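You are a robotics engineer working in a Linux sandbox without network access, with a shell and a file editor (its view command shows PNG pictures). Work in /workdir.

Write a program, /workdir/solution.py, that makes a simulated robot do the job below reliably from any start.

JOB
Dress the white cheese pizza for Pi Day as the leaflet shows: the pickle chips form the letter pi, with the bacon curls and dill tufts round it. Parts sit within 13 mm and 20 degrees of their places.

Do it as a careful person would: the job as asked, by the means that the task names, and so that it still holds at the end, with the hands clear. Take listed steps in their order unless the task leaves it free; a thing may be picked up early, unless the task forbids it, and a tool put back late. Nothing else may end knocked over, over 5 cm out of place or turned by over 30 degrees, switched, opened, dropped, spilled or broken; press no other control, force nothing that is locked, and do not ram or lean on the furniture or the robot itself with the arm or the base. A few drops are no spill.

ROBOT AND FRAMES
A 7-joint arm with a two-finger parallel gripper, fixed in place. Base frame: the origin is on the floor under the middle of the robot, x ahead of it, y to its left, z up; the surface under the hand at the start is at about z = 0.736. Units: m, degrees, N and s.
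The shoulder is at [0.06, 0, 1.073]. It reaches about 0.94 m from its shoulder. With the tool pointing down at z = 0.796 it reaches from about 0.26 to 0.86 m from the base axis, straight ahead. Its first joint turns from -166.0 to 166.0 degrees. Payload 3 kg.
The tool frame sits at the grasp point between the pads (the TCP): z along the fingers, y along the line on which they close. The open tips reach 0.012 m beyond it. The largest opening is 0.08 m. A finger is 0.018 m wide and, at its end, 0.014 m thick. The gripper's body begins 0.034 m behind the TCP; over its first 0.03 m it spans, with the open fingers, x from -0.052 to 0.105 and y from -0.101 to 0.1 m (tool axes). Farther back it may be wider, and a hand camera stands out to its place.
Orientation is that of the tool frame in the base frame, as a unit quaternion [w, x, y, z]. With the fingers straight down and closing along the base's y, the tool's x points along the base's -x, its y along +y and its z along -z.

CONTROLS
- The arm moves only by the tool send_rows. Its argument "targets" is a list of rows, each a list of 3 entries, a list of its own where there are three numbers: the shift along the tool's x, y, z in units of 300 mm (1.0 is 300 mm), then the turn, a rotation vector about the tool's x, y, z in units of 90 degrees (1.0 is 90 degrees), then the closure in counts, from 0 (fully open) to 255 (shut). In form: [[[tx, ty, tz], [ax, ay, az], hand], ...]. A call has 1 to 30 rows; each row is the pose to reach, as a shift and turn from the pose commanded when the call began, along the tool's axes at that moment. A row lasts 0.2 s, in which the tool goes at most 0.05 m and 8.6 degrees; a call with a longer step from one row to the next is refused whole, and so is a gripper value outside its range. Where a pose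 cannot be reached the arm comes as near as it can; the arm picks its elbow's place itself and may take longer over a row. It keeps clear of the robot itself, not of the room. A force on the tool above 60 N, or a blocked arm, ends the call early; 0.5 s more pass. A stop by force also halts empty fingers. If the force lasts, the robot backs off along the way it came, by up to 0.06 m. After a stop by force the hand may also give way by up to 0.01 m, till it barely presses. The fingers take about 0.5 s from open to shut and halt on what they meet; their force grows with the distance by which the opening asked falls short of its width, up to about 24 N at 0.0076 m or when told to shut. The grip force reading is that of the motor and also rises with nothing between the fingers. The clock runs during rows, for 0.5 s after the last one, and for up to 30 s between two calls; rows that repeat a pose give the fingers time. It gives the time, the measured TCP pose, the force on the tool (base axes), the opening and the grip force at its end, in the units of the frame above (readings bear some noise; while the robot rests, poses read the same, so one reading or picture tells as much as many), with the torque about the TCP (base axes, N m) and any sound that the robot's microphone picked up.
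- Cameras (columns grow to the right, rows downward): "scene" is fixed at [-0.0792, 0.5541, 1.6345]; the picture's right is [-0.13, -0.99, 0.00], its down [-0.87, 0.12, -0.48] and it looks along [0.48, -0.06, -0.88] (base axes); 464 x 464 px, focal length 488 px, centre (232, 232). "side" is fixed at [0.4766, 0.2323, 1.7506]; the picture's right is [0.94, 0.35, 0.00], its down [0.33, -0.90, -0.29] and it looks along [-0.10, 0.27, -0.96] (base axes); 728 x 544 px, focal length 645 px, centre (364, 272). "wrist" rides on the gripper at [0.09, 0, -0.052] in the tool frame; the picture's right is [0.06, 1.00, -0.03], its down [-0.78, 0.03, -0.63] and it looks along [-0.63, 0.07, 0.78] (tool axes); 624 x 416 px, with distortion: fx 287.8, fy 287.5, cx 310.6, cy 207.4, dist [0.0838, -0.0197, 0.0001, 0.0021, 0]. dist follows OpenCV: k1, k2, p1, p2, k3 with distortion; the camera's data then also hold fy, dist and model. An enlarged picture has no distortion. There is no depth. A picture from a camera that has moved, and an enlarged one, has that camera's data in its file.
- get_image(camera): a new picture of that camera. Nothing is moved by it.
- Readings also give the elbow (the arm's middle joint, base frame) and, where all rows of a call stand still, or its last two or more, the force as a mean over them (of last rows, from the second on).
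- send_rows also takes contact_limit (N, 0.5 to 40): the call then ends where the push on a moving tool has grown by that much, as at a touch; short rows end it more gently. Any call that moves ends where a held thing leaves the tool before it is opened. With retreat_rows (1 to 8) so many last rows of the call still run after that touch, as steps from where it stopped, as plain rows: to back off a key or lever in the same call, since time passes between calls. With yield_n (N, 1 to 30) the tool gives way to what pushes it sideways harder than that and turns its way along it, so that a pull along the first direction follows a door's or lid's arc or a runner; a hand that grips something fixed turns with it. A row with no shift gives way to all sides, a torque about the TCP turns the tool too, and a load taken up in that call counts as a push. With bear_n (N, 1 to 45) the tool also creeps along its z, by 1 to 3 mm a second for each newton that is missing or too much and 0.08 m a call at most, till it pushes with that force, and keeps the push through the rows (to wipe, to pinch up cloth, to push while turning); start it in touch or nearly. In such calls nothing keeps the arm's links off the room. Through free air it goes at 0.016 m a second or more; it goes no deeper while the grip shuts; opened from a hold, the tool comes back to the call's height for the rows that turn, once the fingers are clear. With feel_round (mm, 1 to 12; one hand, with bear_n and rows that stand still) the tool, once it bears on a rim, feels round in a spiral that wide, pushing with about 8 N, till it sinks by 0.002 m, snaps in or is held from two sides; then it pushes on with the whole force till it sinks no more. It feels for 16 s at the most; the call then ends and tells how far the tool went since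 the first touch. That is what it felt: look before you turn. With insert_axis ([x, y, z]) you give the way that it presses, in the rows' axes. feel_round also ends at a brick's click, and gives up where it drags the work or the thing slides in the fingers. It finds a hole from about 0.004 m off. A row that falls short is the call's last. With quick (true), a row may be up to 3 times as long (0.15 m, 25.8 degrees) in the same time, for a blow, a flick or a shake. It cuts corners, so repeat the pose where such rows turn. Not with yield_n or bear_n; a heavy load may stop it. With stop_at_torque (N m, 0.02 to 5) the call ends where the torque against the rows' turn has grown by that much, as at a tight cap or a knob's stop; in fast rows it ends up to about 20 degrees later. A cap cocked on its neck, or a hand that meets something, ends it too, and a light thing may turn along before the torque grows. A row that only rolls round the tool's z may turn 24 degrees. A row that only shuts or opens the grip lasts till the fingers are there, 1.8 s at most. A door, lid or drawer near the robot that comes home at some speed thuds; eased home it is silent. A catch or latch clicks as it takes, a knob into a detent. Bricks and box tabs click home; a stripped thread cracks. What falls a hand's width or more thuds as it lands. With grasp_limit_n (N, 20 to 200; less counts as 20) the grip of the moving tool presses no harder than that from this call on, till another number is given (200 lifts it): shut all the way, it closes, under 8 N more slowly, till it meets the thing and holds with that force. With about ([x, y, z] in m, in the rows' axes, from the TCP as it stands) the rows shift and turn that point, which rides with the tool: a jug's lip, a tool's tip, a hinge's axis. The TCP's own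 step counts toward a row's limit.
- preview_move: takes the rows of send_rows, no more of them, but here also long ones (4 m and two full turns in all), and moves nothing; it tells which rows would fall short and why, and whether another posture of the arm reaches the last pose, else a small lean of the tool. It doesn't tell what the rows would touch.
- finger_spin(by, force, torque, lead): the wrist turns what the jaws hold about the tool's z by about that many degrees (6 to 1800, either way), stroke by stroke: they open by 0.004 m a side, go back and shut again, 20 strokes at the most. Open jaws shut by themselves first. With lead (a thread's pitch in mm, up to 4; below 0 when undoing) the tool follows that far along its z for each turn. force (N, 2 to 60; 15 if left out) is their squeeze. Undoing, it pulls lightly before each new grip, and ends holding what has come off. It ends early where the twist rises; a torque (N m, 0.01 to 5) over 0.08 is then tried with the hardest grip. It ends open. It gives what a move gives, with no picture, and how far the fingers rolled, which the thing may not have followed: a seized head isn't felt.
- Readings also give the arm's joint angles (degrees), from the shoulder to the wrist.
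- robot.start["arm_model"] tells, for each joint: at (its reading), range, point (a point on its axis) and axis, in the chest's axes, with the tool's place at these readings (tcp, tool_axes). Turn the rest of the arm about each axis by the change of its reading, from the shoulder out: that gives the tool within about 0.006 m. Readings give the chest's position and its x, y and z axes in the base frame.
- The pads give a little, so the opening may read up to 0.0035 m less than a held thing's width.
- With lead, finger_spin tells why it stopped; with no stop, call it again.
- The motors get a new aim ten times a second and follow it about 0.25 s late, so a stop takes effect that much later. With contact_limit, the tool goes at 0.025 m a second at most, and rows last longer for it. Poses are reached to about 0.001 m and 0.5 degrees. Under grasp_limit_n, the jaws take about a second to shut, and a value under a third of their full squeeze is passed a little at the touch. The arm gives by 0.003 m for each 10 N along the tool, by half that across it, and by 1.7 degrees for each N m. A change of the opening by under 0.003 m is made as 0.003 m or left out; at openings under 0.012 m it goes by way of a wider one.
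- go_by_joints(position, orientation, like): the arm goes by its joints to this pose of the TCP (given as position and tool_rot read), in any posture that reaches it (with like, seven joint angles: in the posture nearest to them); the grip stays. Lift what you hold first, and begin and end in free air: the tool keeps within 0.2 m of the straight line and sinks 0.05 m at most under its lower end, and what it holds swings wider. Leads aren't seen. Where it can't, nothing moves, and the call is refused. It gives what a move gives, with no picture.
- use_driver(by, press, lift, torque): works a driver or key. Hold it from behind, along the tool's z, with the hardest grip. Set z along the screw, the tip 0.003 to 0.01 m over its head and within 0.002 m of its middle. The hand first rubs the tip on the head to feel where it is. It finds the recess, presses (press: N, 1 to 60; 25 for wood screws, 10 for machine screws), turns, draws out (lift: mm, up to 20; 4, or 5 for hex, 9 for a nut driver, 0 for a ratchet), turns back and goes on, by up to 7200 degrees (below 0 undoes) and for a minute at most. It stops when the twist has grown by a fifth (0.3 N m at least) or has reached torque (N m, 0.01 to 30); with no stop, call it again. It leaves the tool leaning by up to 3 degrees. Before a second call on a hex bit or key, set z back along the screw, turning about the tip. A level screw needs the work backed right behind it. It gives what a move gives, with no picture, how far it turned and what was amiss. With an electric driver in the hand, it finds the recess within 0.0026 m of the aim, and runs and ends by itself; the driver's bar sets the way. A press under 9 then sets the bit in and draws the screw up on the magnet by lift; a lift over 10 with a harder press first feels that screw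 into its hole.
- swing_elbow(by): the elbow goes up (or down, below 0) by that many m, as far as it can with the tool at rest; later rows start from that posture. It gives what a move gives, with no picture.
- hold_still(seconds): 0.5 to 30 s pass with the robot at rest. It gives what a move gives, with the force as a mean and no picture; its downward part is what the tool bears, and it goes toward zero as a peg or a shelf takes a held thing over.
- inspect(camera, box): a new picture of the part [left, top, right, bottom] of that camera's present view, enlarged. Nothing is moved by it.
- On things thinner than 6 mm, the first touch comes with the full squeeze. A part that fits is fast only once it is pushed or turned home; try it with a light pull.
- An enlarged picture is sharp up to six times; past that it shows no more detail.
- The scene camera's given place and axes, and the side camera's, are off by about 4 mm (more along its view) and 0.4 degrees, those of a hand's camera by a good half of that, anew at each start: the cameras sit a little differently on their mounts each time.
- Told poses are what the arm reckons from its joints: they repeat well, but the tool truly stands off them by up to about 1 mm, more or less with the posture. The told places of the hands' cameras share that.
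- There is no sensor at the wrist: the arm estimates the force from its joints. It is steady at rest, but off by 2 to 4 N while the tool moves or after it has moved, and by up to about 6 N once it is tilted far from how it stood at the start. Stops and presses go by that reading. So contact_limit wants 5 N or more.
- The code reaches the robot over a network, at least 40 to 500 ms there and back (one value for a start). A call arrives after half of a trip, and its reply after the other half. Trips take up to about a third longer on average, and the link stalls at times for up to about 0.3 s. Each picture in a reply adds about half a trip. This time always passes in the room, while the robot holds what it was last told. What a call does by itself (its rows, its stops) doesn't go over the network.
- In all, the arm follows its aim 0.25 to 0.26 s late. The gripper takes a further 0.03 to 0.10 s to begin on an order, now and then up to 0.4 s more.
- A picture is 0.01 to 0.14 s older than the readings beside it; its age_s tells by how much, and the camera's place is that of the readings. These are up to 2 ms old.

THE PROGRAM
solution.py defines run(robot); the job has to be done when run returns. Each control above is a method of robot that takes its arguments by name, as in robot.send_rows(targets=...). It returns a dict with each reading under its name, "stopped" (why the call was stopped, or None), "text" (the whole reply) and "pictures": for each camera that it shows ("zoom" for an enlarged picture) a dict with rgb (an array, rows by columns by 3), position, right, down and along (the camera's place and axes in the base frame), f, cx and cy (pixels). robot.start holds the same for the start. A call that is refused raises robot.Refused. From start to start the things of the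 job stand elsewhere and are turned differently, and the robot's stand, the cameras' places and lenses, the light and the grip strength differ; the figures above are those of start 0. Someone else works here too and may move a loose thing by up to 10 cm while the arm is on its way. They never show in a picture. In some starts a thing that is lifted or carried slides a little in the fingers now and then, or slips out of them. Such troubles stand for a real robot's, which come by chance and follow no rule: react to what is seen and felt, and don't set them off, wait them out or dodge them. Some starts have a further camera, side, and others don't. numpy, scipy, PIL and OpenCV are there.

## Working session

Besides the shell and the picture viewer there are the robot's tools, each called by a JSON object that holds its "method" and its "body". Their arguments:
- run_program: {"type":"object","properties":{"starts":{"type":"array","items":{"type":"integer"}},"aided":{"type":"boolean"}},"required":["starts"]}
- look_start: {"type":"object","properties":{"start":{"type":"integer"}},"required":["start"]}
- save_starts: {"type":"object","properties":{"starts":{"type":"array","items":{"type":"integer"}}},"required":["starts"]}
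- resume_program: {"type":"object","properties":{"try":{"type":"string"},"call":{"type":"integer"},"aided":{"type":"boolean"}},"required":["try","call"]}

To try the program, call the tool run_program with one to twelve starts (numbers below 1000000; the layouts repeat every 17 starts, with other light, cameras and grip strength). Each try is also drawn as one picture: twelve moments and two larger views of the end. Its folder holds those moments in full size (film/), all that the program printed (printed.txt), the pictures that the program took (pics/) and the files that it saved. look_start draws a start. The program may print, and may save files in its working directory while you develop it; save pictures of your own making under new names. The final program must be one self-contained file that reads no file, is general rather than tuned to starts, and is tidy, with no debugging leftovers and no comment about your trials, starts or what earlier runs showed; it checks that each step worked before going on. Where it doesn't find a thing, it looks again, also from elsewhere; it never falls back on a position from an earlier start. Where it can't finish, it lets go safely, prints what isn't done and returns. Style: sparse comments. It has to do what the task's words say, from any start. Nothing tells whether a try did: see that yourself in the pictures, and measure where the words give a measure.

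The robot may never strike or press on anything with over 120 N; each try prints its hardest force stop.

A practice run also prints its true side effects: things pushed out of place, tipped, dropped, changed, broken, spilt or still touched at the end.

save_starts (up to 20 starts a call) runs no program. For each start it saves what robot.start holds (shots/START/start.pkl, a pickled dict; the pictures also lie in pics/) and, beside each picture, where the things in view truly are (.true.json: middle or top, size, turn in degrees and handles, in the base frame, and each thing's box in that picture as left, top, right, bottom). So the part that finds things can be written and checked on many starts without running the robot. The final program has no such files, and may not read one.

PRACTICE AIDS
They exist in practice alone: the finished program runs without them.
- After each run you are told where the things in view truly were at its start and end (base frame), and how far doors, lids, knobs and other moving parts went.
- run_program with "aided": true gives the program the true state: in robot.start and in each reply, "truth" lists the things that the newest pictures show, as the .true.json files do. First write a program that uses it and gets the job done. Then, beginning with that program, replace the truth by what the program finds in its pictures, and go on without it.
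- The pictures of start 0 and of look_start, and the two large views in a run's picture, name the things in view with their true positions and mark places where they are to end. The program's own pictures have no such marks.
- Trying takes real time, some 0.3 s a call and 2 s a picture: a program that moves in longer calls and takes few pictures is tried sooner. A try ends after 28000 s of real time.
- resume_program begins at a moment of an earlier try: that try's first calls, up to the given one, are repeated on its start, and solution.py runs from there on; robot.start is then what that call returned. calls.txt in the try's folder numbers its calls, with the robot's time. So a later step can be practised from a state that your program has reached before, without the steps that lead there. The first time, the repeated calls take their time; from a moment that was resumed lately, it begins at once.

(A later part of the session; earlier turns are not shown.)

```bash
cd /workdir; ls -R runs/002_start0; cut -c1-600 runs/002_start0/printed.txt; cat runs/002_start0/calls.txt
```

```text
runs/002_start0:
calls.txt
film
film.png
pics
printed.txt
solution.py

runs/002_start0/film:
00_0s.png
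01_0s.png
02_0s.png
03_0s.png
04_0s.png
05_0s.png
06_3s.png
07_3s.png
08_3s.png
09_3s.png
10_3s.png
11_3s.png

runs/002_start0/pics:
000_scene.json
000_scene.png
000_side.json
000_side.png
000_wrist.json
000_wrist.png
001_zoom.json
001_zoom.png
002_zoom.json
002_zoom.png
003_zoom.json
003_zoom.png
004_zoom.json
004_zoom.png
005_zoom.json
005_zoom.png
006_zoom.json
006_zoom.png
[{'name': 'pickle chip', 'centre': [0.251, 0.586, 0.749], 'size': [0.027, 0.027, 0.009], 'yaw': -31.0, 'tilt': 0, 'foot_top_z': [0.745, 0.754]}, {'name': 'pickle chip', 'centre': [0.205, 0.617, 0.749], 'size': [0.027, 0.027, 0.009], 'yaw': -79.0, 'tilt': 0, 'foot_top_z': [0.745, 0.754]}, {'name': 'pickle chip', 'centre': [0.162, 0.648, 0.749], 'size': [0.027, 0.027, 0.009], 'yaw': 161.0, 'tilt': 0, 'foot_top_z': [0.745, 0.754]}, {'name': 'pickle chip', 'centre': [0.123, 0.68, 0.749], 'size': [0.027, 0.027, 0.009], 'yaw': -132.0, 'tilt': 0, 'foot_top_z': [0.745, 0.754]}, {'name': 'pickle chip',
['Refused', 'start']
1.75 times; it has an f, cx and cy of its own
{'zoom': {'position': array([0.4766, 0.2323, 1.7506]), 'right': array([0.937 , 0.3493, 0.    ]), 'down': array([ 0.3348, -0.898 , -0.2856]), 'along': array([-0.0998,  0.2676, -0.9584]), 'f': 1131.8, 'cx': 89.2, 'cy': 477.3, 'age_s': 0.12, 'rgb': (544, 728, 3)}}
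[{'name': 'pickle chip', 'centre': [0.251, 0.586, 0.749], 'size': [0.027, 0.027, 0.009], 'yaw': -31.0, 'tilt': 0, 'foot_top_z': [0.745, 0.754]}, {'name': 'pickle chip', 'centre': [0.205, 0.617, 0.749], 'size': [0.027, 0.027, 0.009], 'yaw': -79.0, 'tilt': 0, 'foot_top_z': [0.745, 0.754]}, {'name': 'pickle chip', 'centre': [0.162, 0.648, 0.749], 'size': [0.027, 0.027, 0.009], 'yaw': 161.0, 'tilt': 0, 'foot_top_z': [0.745, 0.754]}, {'name': 'pickle chip', 'centre': [0.123, 0.68, 0.749], 'size': [0.027, 0.027, 0.009], 'yaw': -132.0, 'tilt': 0, 'foot_top_z': [0.745, 0.754]}, {'name': 'pickle chip',
5.73 times; it has an f, cx and cy of its own
{'zoom': {'position': array([0.4766, 0.2323, 1.7506]), 'right': array([0.937 , 0.3493, 0.    ]), 'down': array([ 0.3348, -0.898 , -0.2856]), 'along': array([-0.0998,  0.2676, -0.9584]), 'f': 3693.3, 'cx': -915.8, 'cy': 412.3, 'age_s': 0.121, 'rgb': (544, 728, 3)}}
[{'name': 'pickle chip', 'centre': [0.251, 0.586, 0.749], 'size': [0.027, 0.027, 0.009], 'yaw': -31.0, 'tilt': 0, 'foot_top_z': [0.745, 0.754]}, {'name': 'pickle chip', 'centre': [0.205, 0.617, 0.749], 'size': [0.027, 0.027, 0.009], 'yaw': -79.0, 'tilt': 0, 'foot_top_z': [0.745, 0.754]}, {'name': 'pickle chip', 'centre': [0.162, 0.648, 0.749], 'size': [0.027, 0.027, 0.009], 'yaw': 161.0, 'tilt': 0, 'foot_top_z': [0.745, 0.754]}, {'name': 'pickle chip', 'centre': [0.123, 0.68, 0.749], 'size': [0.027, 0.027, 0.009], 'yaw': -132.0, 'tilt': 0, 'foot_top_z': [0.745, 0.754]}, {'name': 'pickle chip',
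5.73 times; it has an f, cx and cy of its own
{'zoom': {'position': array([0.4766, 0.2323, 1.7506]), 'right': array([0.937 , 0.3493, 0.    ]), 'down': array([ 0.3348, -0.898 , -0.2856]), 'along': array([-0.0998,  0.2676, -0.9584]), 'f': 3693.3, 'cx': -658.1, 'cy': 784.5, 'age_s': 0.119, 'rgb': (544, 728, 3)}}
[{'name': 'pickle chip', 'centre': [0.251, 0.586, 0.749], 'size': [0.027, 0.027, 0.009], 'yaw': -31.0, 'tilt': 0, 'foot_top_z': [0.745, 0.754]}, {'name': 'pickle chip', 'centre': [0.205, 0.617, 0.749], 'size': [0.027, 0.027, 0.009], 'yaw': -79.0, 'tilt': 0, 'foot_top_z': [0.745, 0.754]}, {'name': 'pickle chip', 'centre': [0.162, 0.648, 0.749], 'size': [0.027, 0.027, 0.009], 'yaw': 161.0, 'tilt': 0, 'foot_top_z': [0.745, 0.754]}, {'name': 'pickle chip', 'centre': [0.123, 0.68, 0.749], 'size': [0.027, 0.027, 0.009], 'yaw': -132.0, 'tilt': 0, 'foot_top_z': [0.745, 0.754]}, {'name': 'pickle chip',
2.72 times; it has an f, cx and cy of its own
{'zoom': {'position': array([0.4766, 0.2323, 1.7506]), 'right': array([0.937 , 0.3493, 0.    ]), 'down': array([ 0.3348, -0.898 , -0.2856]), 'along': array([-0.0998,  0.2676, -0.9584]), 'f': 1754.3, 'cx': 157.3, 'cy': 223.0, 'age_s': 0.06, 'rgb': (544, 728, 3)}}
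[{'name': 'pickle chip', 'centre': [0.251, 0.586, 0.749], 'size': [0.027, 0.027, 0.009], 'yaw': -31.0, 'tilt': 0, 'foot_top_z': [0.745, 0.754]}, {'name': 'pickle chip', 'centre': [0.205, 0.617, 0.749], 'size': [0.027, 0.027, 0.009], 'yaw': -79.0, 'tilt': 0, 'foot_top_z': [0.745, 0.754]}, {'name': 'pickle chip', 'centre': [0.162, 0.648, 0.749], 'size': [0.027, 0.027, 0.009], 'yaw': 161.0, 'tilt': 0, 'foot_top_z': [0.745, 0.754]}, {'name': 'pickle chip', 'centre': [0.123, 0.68, 0.749], 'size': [0.027, 0.027, 0.009], 'yaw': -132.0, 'tilt': 0, 'foot_top_z': [0.745, 0.754]}, {'name': 'pickle chip',
2.94 times; it has an f, cx and cy of its own
{'zoom': {'position': array([0.4766, 0.2323, 1.7506]), 'right': array([0.937 , 0.3493, 0.    ]), 'down': array([ 0.3348, -0.898 , -0.2856]), 'along': array([-0.0998,  0.2676, -0.9584]), 'f': 1896.6, 'cx': -124.1, 'cy': -214.7, 'age_s': 0.078, 'rgb': (544, 728, 3)}}
[{'name': 'pickle chip', 'centre': [0.251, 0.586, 0.749], 'size': [0.027, 0.027, 0.009], 'yaw': -31.0, 'tilt': 0, 'foot_top_z': [0.745, 0.754]}, {'name': 'pickle chip', 'centre': [0.205, 0.617, 0.749], 'size': [0.027, 0.027, 0.009], 'yaw': -79.0, 'tilt': 0, 'foot_top_z': [0.745, 0.754]}, {'name': 'pickle chip', 'centre': [0.162, 0.648, 0.749], 'size': [0.027, 0.027, 0.009], 'yaw': 161.0, 'tilt': 0, 'foot_top_z': [0.745, 0.754]}, {'name': 'pickle chip', 'centre': [0.123, 0.68, 0.749], 'size': [0.027, 0.027, 0.009], 'yaw': -132.0, 'tilt': 0, 'foot_top_z': [0.745, 0.754]}, {'name': 'pickle chip',
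3.30 times; it has an f, cx and cy of its own
{'zoom': {'position': array([0.4766, 0.2323, 1.7506]), 'right': array([0.937 , 0.3493, 0.    ]), 'down': array([ 0.3348, -0.898 , -0.2856]), 'along': array([-0.0998,  0.2676, -0.9584]), 'f': 2126.4, 'cx': 492.6, 'cy': 666.0, 'age_s': 0.106, 'rgb': (544, 728, 3)}}
[{'name': 'pickle chip', 'centre': [0.251, 0.586, 0.749], 'size': [0.027, 0.027, 0.009], 'yaw': -31.0, 'tilt': 0, 'foot_top_z': [0.745, 0.754]}, {'name': 'pickle chip', 'centre': [0.205, 0.617, 0.749], 'size': [0.027, 0.027, 0.009], 'yaw': -79.0, 'tilt': 0, 'foot_top_z': [0.745, 0.754]}, {'name': 'pickle chip', 'centre': [0.162, 0.648, 0.749], 'size': [0.027, 0.027, 0.009], 'yaw': 161.0, 'tilt': 0, 'foot_top_z': [0.745, 0.754]}, {'name': 'pickle chip', 'centre': [0.123, 0.68, 0.749], 'size': [0.027, 0.027, 0.009], 'yaw': -132.0, 'tilt': 0, 'foot_top_z': [0.745, 0.754]}, {'name': 'pickle chip',
1 0.2 s inspect
2 0.6 s inspect
3 1.0 s inspect
4 1.4 s inspect
5 1.9 s inspect
6 2.5 s inspect
```

View /workdir/runs/002_start0/film.png

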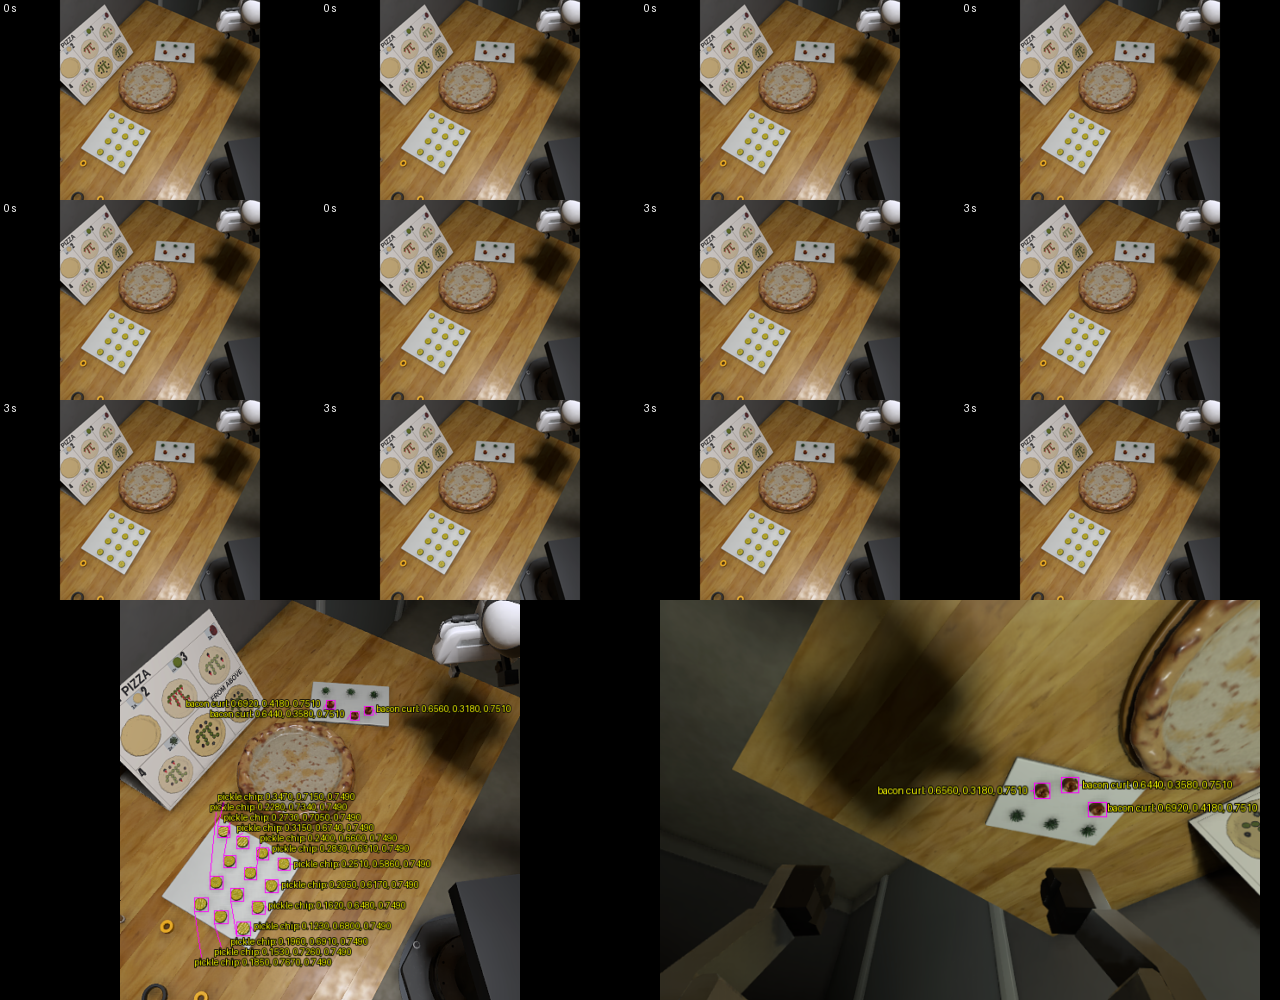

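View /workdir/runs/002_start0/pics/001_zoom.png

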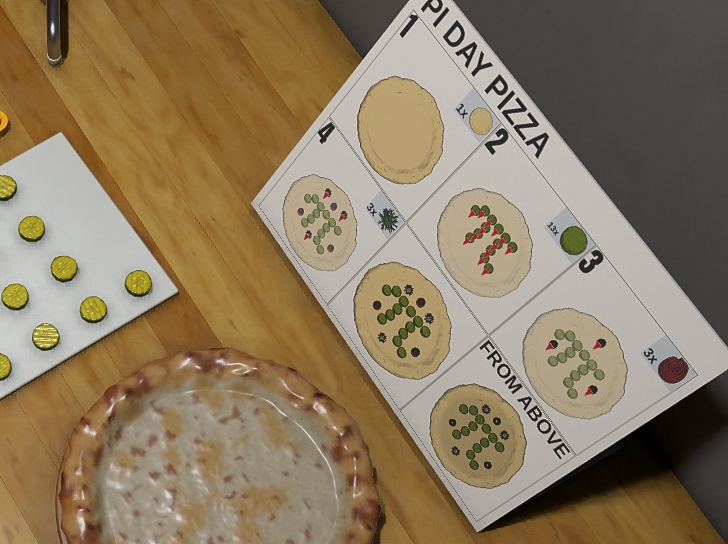

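View /workdir/runs/002_start0/pics/002_zoom.png

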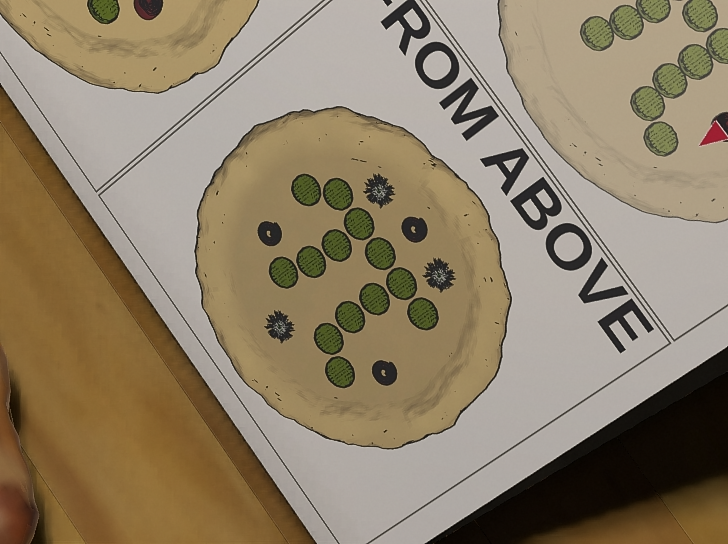

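View /workdir/runs/002_start0/pics/004_zoom.png

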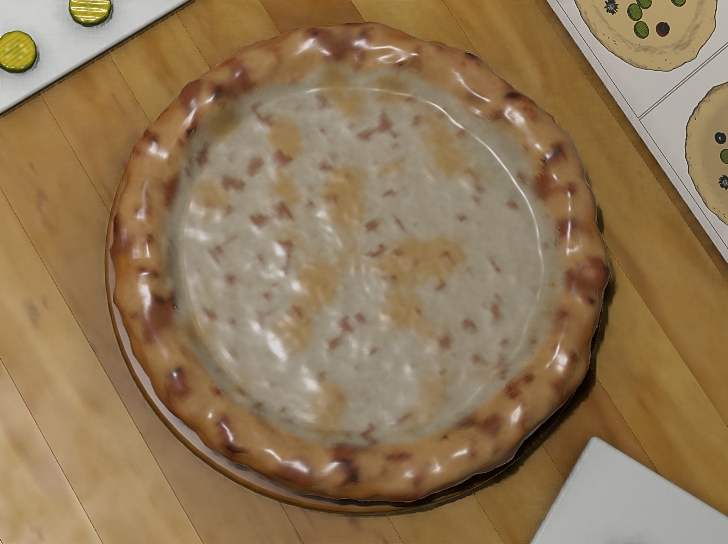

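View /workdir/runs/002_start0/pics/005_zoom.png

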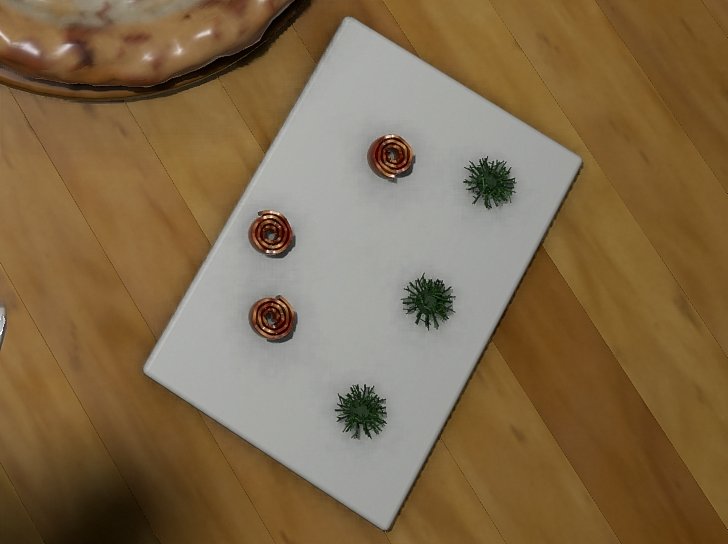

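View /workdir/runs/002_start0/pics/006_zoom.png

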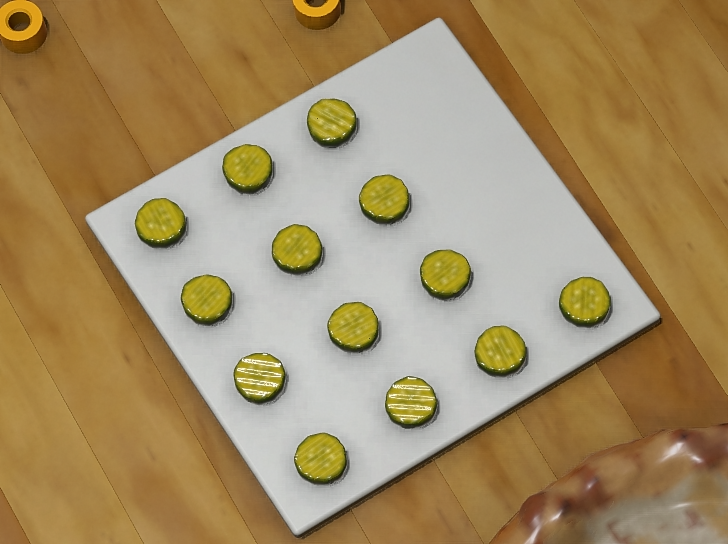

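{"method": "look_start", "body": {"start": 23}}

```text
clock: 0.0
position: [0.3519, 0.4352, 1.0824]
tool_rot: [0.0, 0.0, 1.0, 0.0]
contact_force: [0.0, 0.0, 0.0]
torque: [0.0, 0.0, 0.0]
width: 0.08
grip_force: 0.1
joint angles: [55.7, -4.5, 0.4, 122.1, 0.0, 62.4, 56.2]
elbow: [0.0921, 0.0478, 1.3941]
chest position: [0.0, 0.0001, 1.0731]
chest axes: [[1.0, 0.0, 0.0], [0.0, 1.0, 0.0], [0.0, 0.0, 1.0]]
pictures: runs/003_start23/pics/000_scene.png, runs/003_start23/pics/000_wrist.png, runs/003_start23/pics/000_side.png
```

{"method": "save_starts", "body": {"starts": [17,18,19,20,21,22,23,24,25,26,27,28,29,30,31,32,33,34,35,36]}}

```text
shots/17: start.pkl, pics/000_scene.true.json, pics/000_wrist.true.json, pics/000_side.true.json
shots/18: start.pkl, pics/000_scene.true.json, pics/000_wrist.true.json, pics/000_side.true.json
shots/19: start.pkl, pics/000_scene.true.json, pics/000_wrist.true.json, pics/000_side.true.json
shots/20: start.pkl, pics/000_scene.true.json, pics/000_wrist.true.json, pics/000_side.true.json
shots/21: start.pkl, pics/000_scene.true.json, pics/000_wrist.true.json, pics/000_side.true.json
shots/22: start.pkl, pics/000_scene.true.json, pics/000_wrist.true.json, pics/000_side.true.json
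shots/23: start.pkl, pics/000_scene.true.json, pics/000_wrist.true.json, pics/000_side.true.json
shots/24: start.pkl, pics/000_scene.true.json, pics/000_wrist.true.json, pics/000_side.true.json
shots/25: start.pkl, pics/000_scene.true.json, pics/000_wrist.true.json, pics/000_side.true.json
shots/26: start.pkl, pics/000_scene.true.json, pics/000_wrist.true.json, pics/000_side.true.json
shots/27: start.pkl, pics/000_scene.true.json, pics/000_wrist.true.json, pics/000_side.true.json
shots/28: start.pkl, pics/000_scene.true.json, pics/000_wrist.true.json, pics/000_side.true.json
shots/29: start.pkl, pics/000_scene.true.json, pics/000_wrist.true.json, pics/000_side.true.json
shots/30: start.pkl, pics/000_scene.true.json, pics/000_wrist.true.json, pics/000_side.true.json
shots/31: start.pkl, pics/000_scene.true.json, pics/000_wrist.true.json, pics/000_side.true.json
shots/32: start.pkl, pics/000_scene.true.json, pics/000_wrist.true.json, pics/000_side.true.json
shots/33: start.pkl, pics/000_scene.true.json, pics/000_wrist.true.json, pics/000_side.true.json
shots/34: start.pkl, pics/000_scene.true.json, pics/000_wrist.true.json, pics/000_side.true.json
shots/35: start.pkl, pics/000_scene.true.json, pics/000_wrist.true.json, pics/000_side.true.json
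shots/36: start.pkl, pics/000_scene.true.json, pics/000_wrist.true.json, pics/000_side.true.json
```

View /workdir/runs/003_start23/pics/000_side.png

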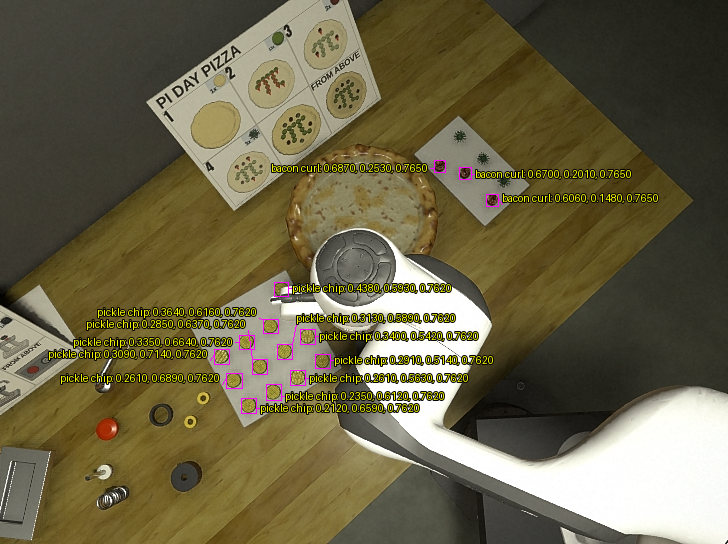

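{"method": "save_starts", "body": {"starts": [37,38,39,40,41,42,43,44,45,46,47,48,49,50,51,52,53,54,55,56]}}

```text
shots/37: start.pkl, pics/000_scene.true.json, pics/000_wrist.true.json, pics/000_side.true.json
shots/38: start.pkl, pics/000_scene.true.json, pics/000_wrist.true.json, pics/000_side.true.json
shots/39: start.pkl, pics/000_scene.true.json, pics/000_wrist.true.json, pics/000_side.true.json
shots/40: start.pkl, pics/000_scene.true.json, pics/000_wrist.true.json, pics/000_side.true.json
shots/41: start.pkl, pics/000_scene.true.json, pics/000_wrist.true.json, pics/000_side.true.json
shots/42: start.pkl, pics/000_scene.true.json, pics/000_wrist.true.json, pics/000_side.true.json
shots/43: start.pkl, pics/000_scene.true.json, pics/000_wrist.true.json, pics/000_side.true.json
shots/44: start.pkl, pics/000_scene.true.json, pics/000_wrist.true.json, pics/000_side.true.json
shots/45: start.pkl, pics/000_scene.true.json, pics/000_wrist.true.json, pics/000_side.true.json
shots/46: start.pkl, pics/000_scene.true.json, pics/000_wrist.true.json, pics/000_side.true.json
shots/47: start.pkl, pics/000_scene.true.json, pics/000_wrist.true.json, pics/000_side.true.json
shots/48: start.pkl, pics/000_scene.true.json, pics/000_wrist.true.json, pics/000_side.true.json
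shots/49: start.pkl, pics/000_scene.true.json, pics/000_wrist.true.json, pics/000_side.true.json
shots/50: start.pkl, pics/000_scene.true.json, pics/000_wrist.true.json, pics/000_side.true.json
shots/51: start.pkl, pics/000_scene.true.json, pics/000_wrist.true.json, pics/000_side.true.json
shots/52: start.pkl, pics/000_scene.true.json, pics/000_wrist.true.json, pics/000_side.true.json
shots/53: start.pkl, pics/000_scene.true.json, pics/000_wrist.true.json, pics/000_side.true.json
shots/54: start.pkl, pics/000_scene.true.json, pics/000_wrist.true.json, pics/000_side.true.json
shots/55: start.pkl, pics/000_scene.true.json, pics/000_wrist.true.json, pics/000_side.true.json
shots/56: start.pkl, pics/000_scene.true.json, pics/000_wrist.true.json, pics/000_side.true.json
```

```bash
cd /workdir; cat > util.py <<'E'
import pickle,json,glob,cv2,numpy as np
def start(s): return pickle.load(open(f'/workdir/shots/{s}/start.pkl','rb'))
def truth(s):
    c={}
    for f in sorted(glob.glob(f'/workdir/shots/{s}/pics/*.true.json')):
        for t in json.load(open(f))['things']: c[(t['name'],tuple(t['centre']))]=t
    return list(c.values())
def load(p):
    j=json.load(open(p[:-4]+'.json'))
    for k in ('position','right','down','along'): j[k]=np.array(j[k])
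    j['rgb']=cv2.imread(p)[:,:,::-1].copy()
    return j
def proj(c,P):
    d=np.asarray(P,float)-c['position']
    z=d@c['along']; x=d@c['right']/z; y=d@c['down']/z
    if 'dist' in c:
        k1,k2,p1,p2,k3=c['dist']; r=x*x+y*y; g=1+k1*r+k2*r*r+k3*r**3
        x,y=x*g+2*p1*x*y+p2*(r+2*x*x),y*g+p1*(r+2*y*y)+2*p2*x*y
    return np.stack([x*c['f']+c['cx'],y*c.get('fy',c['f'])+c['cy']],-1)
def rect(c,o,u,v,w,h):
    X,Y=np.meshgrid(np.arange(w)-w/2+.5,np.arange(h)-h/2+.5)
    P=np.asarray(o)+X[...,None]*np.asarray(u)+Y[...,None]*np.asarray(v)
    m=(proj(c,P)-0.5).astype(np.float32)
    return cv2.remap(c['rgb'],m[...,0],m[...,1],cv2.INTER_LINEAR)
def sheet(ims,n,path,labels=None):
    ims=[np.ascontiguousarray(i) for i in ims]
    if labels is not None:
        for i,l in zip(ims,labels): cv2.putText(i,str(l),(4,18),0,0.6,(0,255,255),2)
    while len(ims)%n: ims.append(ims[0]*0)
    cv2.imwrite(path,np.vstack([np.hstack(ims[i:i+n]) for i in range(0,len(ims),n)])[:,:,::-1])
E
python3 -c "
from util import *
ims=[];L=[]
for s in range(37):
    d=start(s);t=truth(s)
    a=np.mean([x['centre'] for x in t if x['name'][0]=='p'],0);b=np.mean([x['centre'] for x in t if x['name'][0]=='b'],0)
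    u=b-a;u[2]=0;u/=np.linalg.norm(u);v=np.array([u[1],-u[0],0])
    print(s,list(d['pictures']),a.round(3),b.round(3),round(np.degrees(np.arctan2(u[1],u[0]))),max(np.hypot(*x['centre'][:2]) for x in t).round(3),max(x['tilt'] for x in t),t[0]['size'])
    if s in (0,17,34,1,18,35,2,19,36,3,20,4):
        ims.append(rect(d['pictures']['side'],(a+b)/2,u*.0016,v*.0016,560,300));L.append(s)
o=[L.index(s) for s in (0,17,34,1,18,35,2,19,36,3,20,4)]
sheet([ims[i] for i in o],3,'v/a.png',[L[i] for i in o])
"
```

```text
0 ['scene', 'wrist', 'side'] [0.228 0.68  0.749] [0.664 0.365 0.751] -36 0.808 0 [0.027, 0.027, 0.009]
1 ['scene', 'wrist', 'side'] [0.226 0.691 0.759] [0.645 0.272 0.762] -45 0.803 0 [0.026, 0.026, 0.009]
2 ['scene', 'wrist', 'side'] [0.247 0.689 0.752] [0.719 0.381 0.755] -33 0.886 0 [0.027, 0.027, 0.009]
3 ['scene', 'wrist', 'side'] [0.279 0.705 0.757] [0.734 0.315 0.76 ] -41 0.848 0 [0.026, 0.026, 0.009]
4 ['scene', 'wrist', 'side'] [0.355 0.696 0.756] [0.726 0.239 0.757] -51 0.873 0 [0.025, 0.025, 0.008]
5 ['scene', 'wrist', 'side'] [0.237 0.693 0.745] [0.722 0.377 0.747] -33 0.889 0 [0.028, 0.028, 0.009]
6 ['scene', 'wrist', 'side'] [0.31  0.612 0.762] [0.654 0.201 0.765] -50 0.778 0 [0.029, 0.029, 0.01]
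7 ['scene', 'wrist', 'side'] [0.166 0.693 0.749] [0.718 0.362 0.752] -31 0.849 0 [0.027, 0.027, 0.009]
8 ['scene', 'wrist', 'side'] [0.176 0.66  0.752] [0.645 0.325 0.755] -36 0.78 0 [0.026, 0.026, 0.009]
9 ['scene', 'wrist', 'side'] [0.277 0.608 0.751] [0.767 0.267 0.753] -35 0.838 0 [0.025, 0.025, 0.008]
10 ['scene', 'wrist', 'side'] [0.356 0.658 0.754] [0.803 0.252 0.757] -42 0.907 0 [0.028, 0.028, 0.009]
11 ['scene', 'wrist', 'side'] [0.207 0.701 0.746] [0.681 0.347 0.749] -37 0.823 0 [0.027, 0.027, 0.009]
12 ['scene', 'wrist', 'side'] [0.226 0.707 0.759] [0.631 0.326 0.762] -43 0.827 0 [0.026, 0.026, 0.009]
13 ['scene', 'wrist', 'side'] [0.302 0.612 0.747] [0.688 0.237 0.75 ] -44 0.78 0 [0.029, 0.029, 0.01]
14 ['scene', 'wrist', 'side'] [0.236 0.66  0.746] [0.731 0.384 0.747] -29 0.902 0 [0.026, 0.026, 0.009]
15 ['scene', 'wrist', 'side'] [0.267 0.675 0.747] [0.727 0.306 0.748] -39 0.863 0 [0.025, 0.025, 0.008]
16 ['scene', 'wrist', 'side'] [0.205 0.652 0.745] [0.671 0.358 0.748] -32 0.842 0 [0.027, 0.027, 0.009]
17 ['scene', 'wrist', 'side'] [0.228 0.68  0.749] [0.664 0.365 0.751] -36 0.808 0 [0.027, 0.027, 0.009]
18 ['scene', 'wrist', 'side'] [0.226 0.691 0.759] [0.645 0.272 0.762] -45 0.804 0 [0.026, 0.026, 0.009]
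19 ['scene', 'wrist', 'side'] [0.248 0.689 0.752] [0.719 0.381 0.755] -33 0.886 0 [0.027, 0.027, 0.009]
20 ['scene', 'wrist', 'side'] [0.279 0.705 0.757] [0.734 0.315 0.76 ] -41 0.848 0 [0.026, 0.026, 0.009]
21 ['scene', 'wrist', 'side'] [0.355 0.696 0.756] [0.726 0.239 0.757] -51 0.873 0 [0.025, 0.025, 0.008]
22 ['scene', 'wrist', 'side'] [0.237 0.693 0.745] [0.722 0.376 0.747] -33 0.889 0 [0.028, 0.028, 0.009]
23 ['scene', 'wrist', 'side'] [0.31  0.612 0.762] [0.654 0.201 0.765] -50 0.778 0 [0.029, 0.029, 0.01]
24 ['scene', 'wrist', 'side'] [0.166 0.693 0.749] [0.718 0.362 0.752] -31 0.849 0 [0.027, 0.027, 0.009]
25 ['scene', 'wrist', 'side'] [0.176 0.661 0.752] [0.645 0.325 0.755] -36 0.78 0 [0.026, 0.026, 0.009]
26 ['scene', 'wrist', 'side'] [0.277 0.608 0.751] [0.767 0.267 0.753] -35 0.838 0 [0.025, 0.025, 0.008]
27 ['scene', 'wrist', 'side'] [0.356 0.658 0.754] [0.803 0.252 0.757] -42 0.907 0 [0.028, 0.028, 0.009]
28 ['scene', 'wrist', 'side'] [0.206 0.701 0.746] [0.68  0.347 0.749] -37 0.823 0 [0.027, 0.027, 0.009]
29 ['scene', 'wrist', 'side'] [0.226 0.707 0.759] [0.631 0.326 0.762] -43 0.827 0 [0.026, 0.026, 0.009]
30 ['scene', 'wrist', 'side'] [0.302 0.612 0.747] [0.688 0.237 0.75 ] -44 0.78 0 [0.029, 0.029, 0.01]
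31 ['scene', 'wrist', 'side'] [0.236 0.66  0.746] [0.731 0.384 0.747] -29 0.902 0 [0.026, 0.026, 0.009]
32 ['scene', 'wrist', 'side'] [0.267 0.675 0.747] [0.727 0.306 0.748] -39 0.863 0 [0.025, 0.025, 0.008]
33 ['scene', 'wrist', 'side'] [0.205 0.652 0.745] [0.671 0.358 0.748] -32 0.842 0 [0.027, 0.027, 0.009]
34 ['scene', 'wrist', 'side'] [0.228 0.68  0.749] [0.664 0.365 0.751] -36 0.808 0 [0.027, 0.027, 0.009]
35 ['scene', 'wrist', 'side'] [0.226 0.691 0.759] [0.645 0.272 0.762] -45 0.803 0 [0.026, 0.026, 0.009]
36 ['scene', 'wrist', 'side'] [0.247 0.689 0.752] [0.719 0.381 0.755] -33 0.886 0 [0.027, 0.027, 0.009]
```

View /workdir/v/a.png

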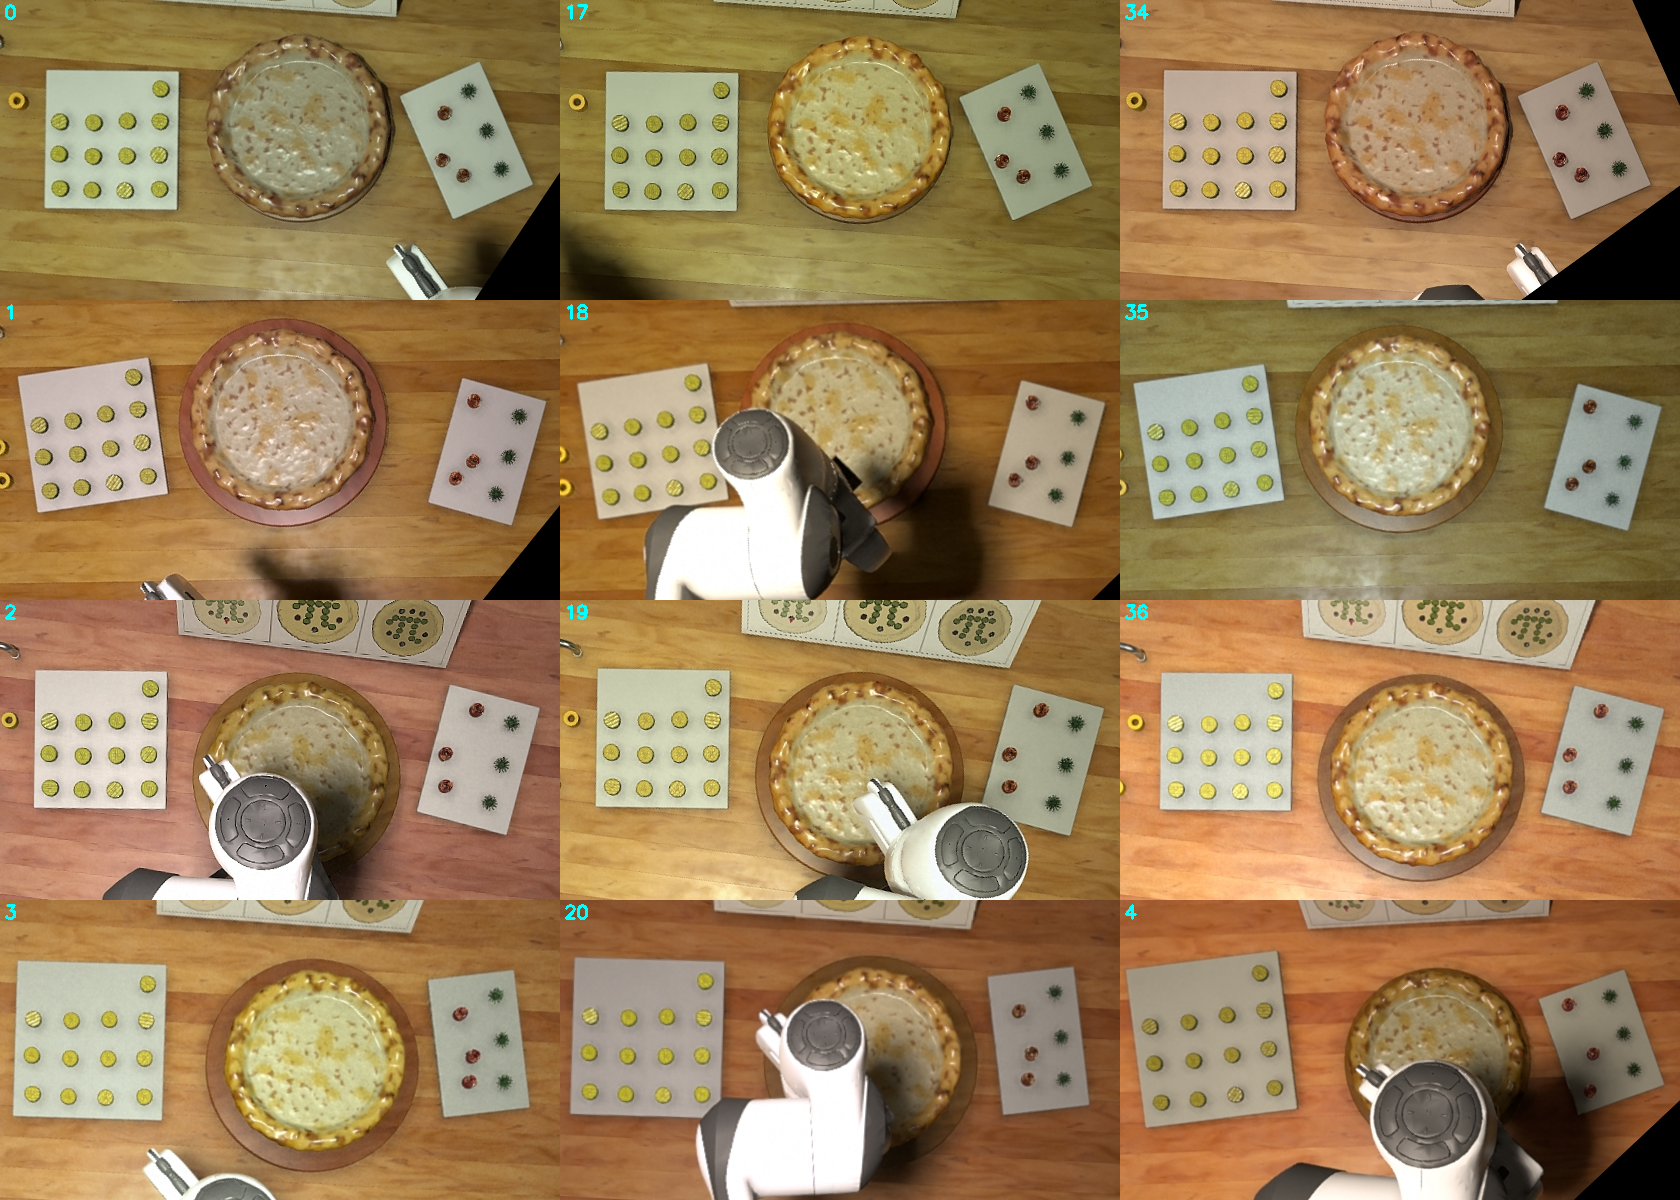

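```bash
cd /workdir; cat >> util.py <<'E'
def ray(c,uv):
    uv=np.asarray(uv,float)
    x=(uv[...,0]-c['cx'])/c['f'];y=(uv[...,1]-c['cy'])/c.get('fy',c['f'])
    if 'dist' in c:
        q=cv2.undistortPoints(np.stack([x,y],-1).reshape(-1,1,2),np.eye(3),np.array(c['dist'])).reshape(uv.shape);x,y=q[...,0],q[...,1]
    d=c['along']+x[...,None]*c['right']+y[...,None]*c['down']
    return d/np.linalg.norm(d,axis=-1,keepdims=True)
def onz(c,uv,z):
    d=ray(c,uv);return c['position']+d*((z-c['position'][2])/d[...,2])[...,None]
def tri(obs):
    A=np.zeros((3,3));b=np.zeros(3)
    for c,uv in obs:
        d=ray(c,uv);M=np.eye(3)-np.outer(d,d);A+=M;b+=M@c['position']
    return np.linalg.solve(A,b)
E
python3 -c "
from util import *
p=start(0)['pictures']
P=[tri([(p['side'],a),(p['scene'],b)]) for a,b in [((456,116),(56,244)),((586,302),(167,112)),((710,212),(105,11))]]
print(P,np.linalg.norm(P[1]-P[0]),np.linalg.norm(P[2]-P[1]))
print(tri([(p['side'],(438,286)),(p['scene'],(204,198))]))
ims=[];L=[]
for l in range(17):
    best=None
    for s in range(l,57,17):
        d=start(s);t=truth(s)
        a=np.mean([x['centre'] for x in t if x['name'][0]=='p'],0);b=np.mean([x['centre'] for x in t if x['name'][0]=='b'],0)
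        u=b-a;u[2]=0;u/=np.linalg.norm(u);v=np.array([u[1],-u[0],0])
        im=rect(d['pictures']['side'],(a*.45+b*.55)-v*.05,u*.0012,v*.0012,330,380)
        sc=np.linalg.norm(proj(d['pictures']['side'],np.array(d['position'])+[0,0,.15])-proj(d['pictures']['side'],(a+b)/2))
        if best is None or sc>best[0]: best=(sc,im,s)
    ims.append(best[1]);L.append(best[2])
sheet(ims,5,'v/a.png',L)
"
```

```text
[array([0.42503553, 0.84753511, 0.73870236]), array([0.72156075, 0.59112151, 0.77068019]), array([0.78282061, 0.68038256, 0.99871116])] 0.393316319831396 0.2524250985422938
[0.49369861 0.53557016 0.74647836]
```

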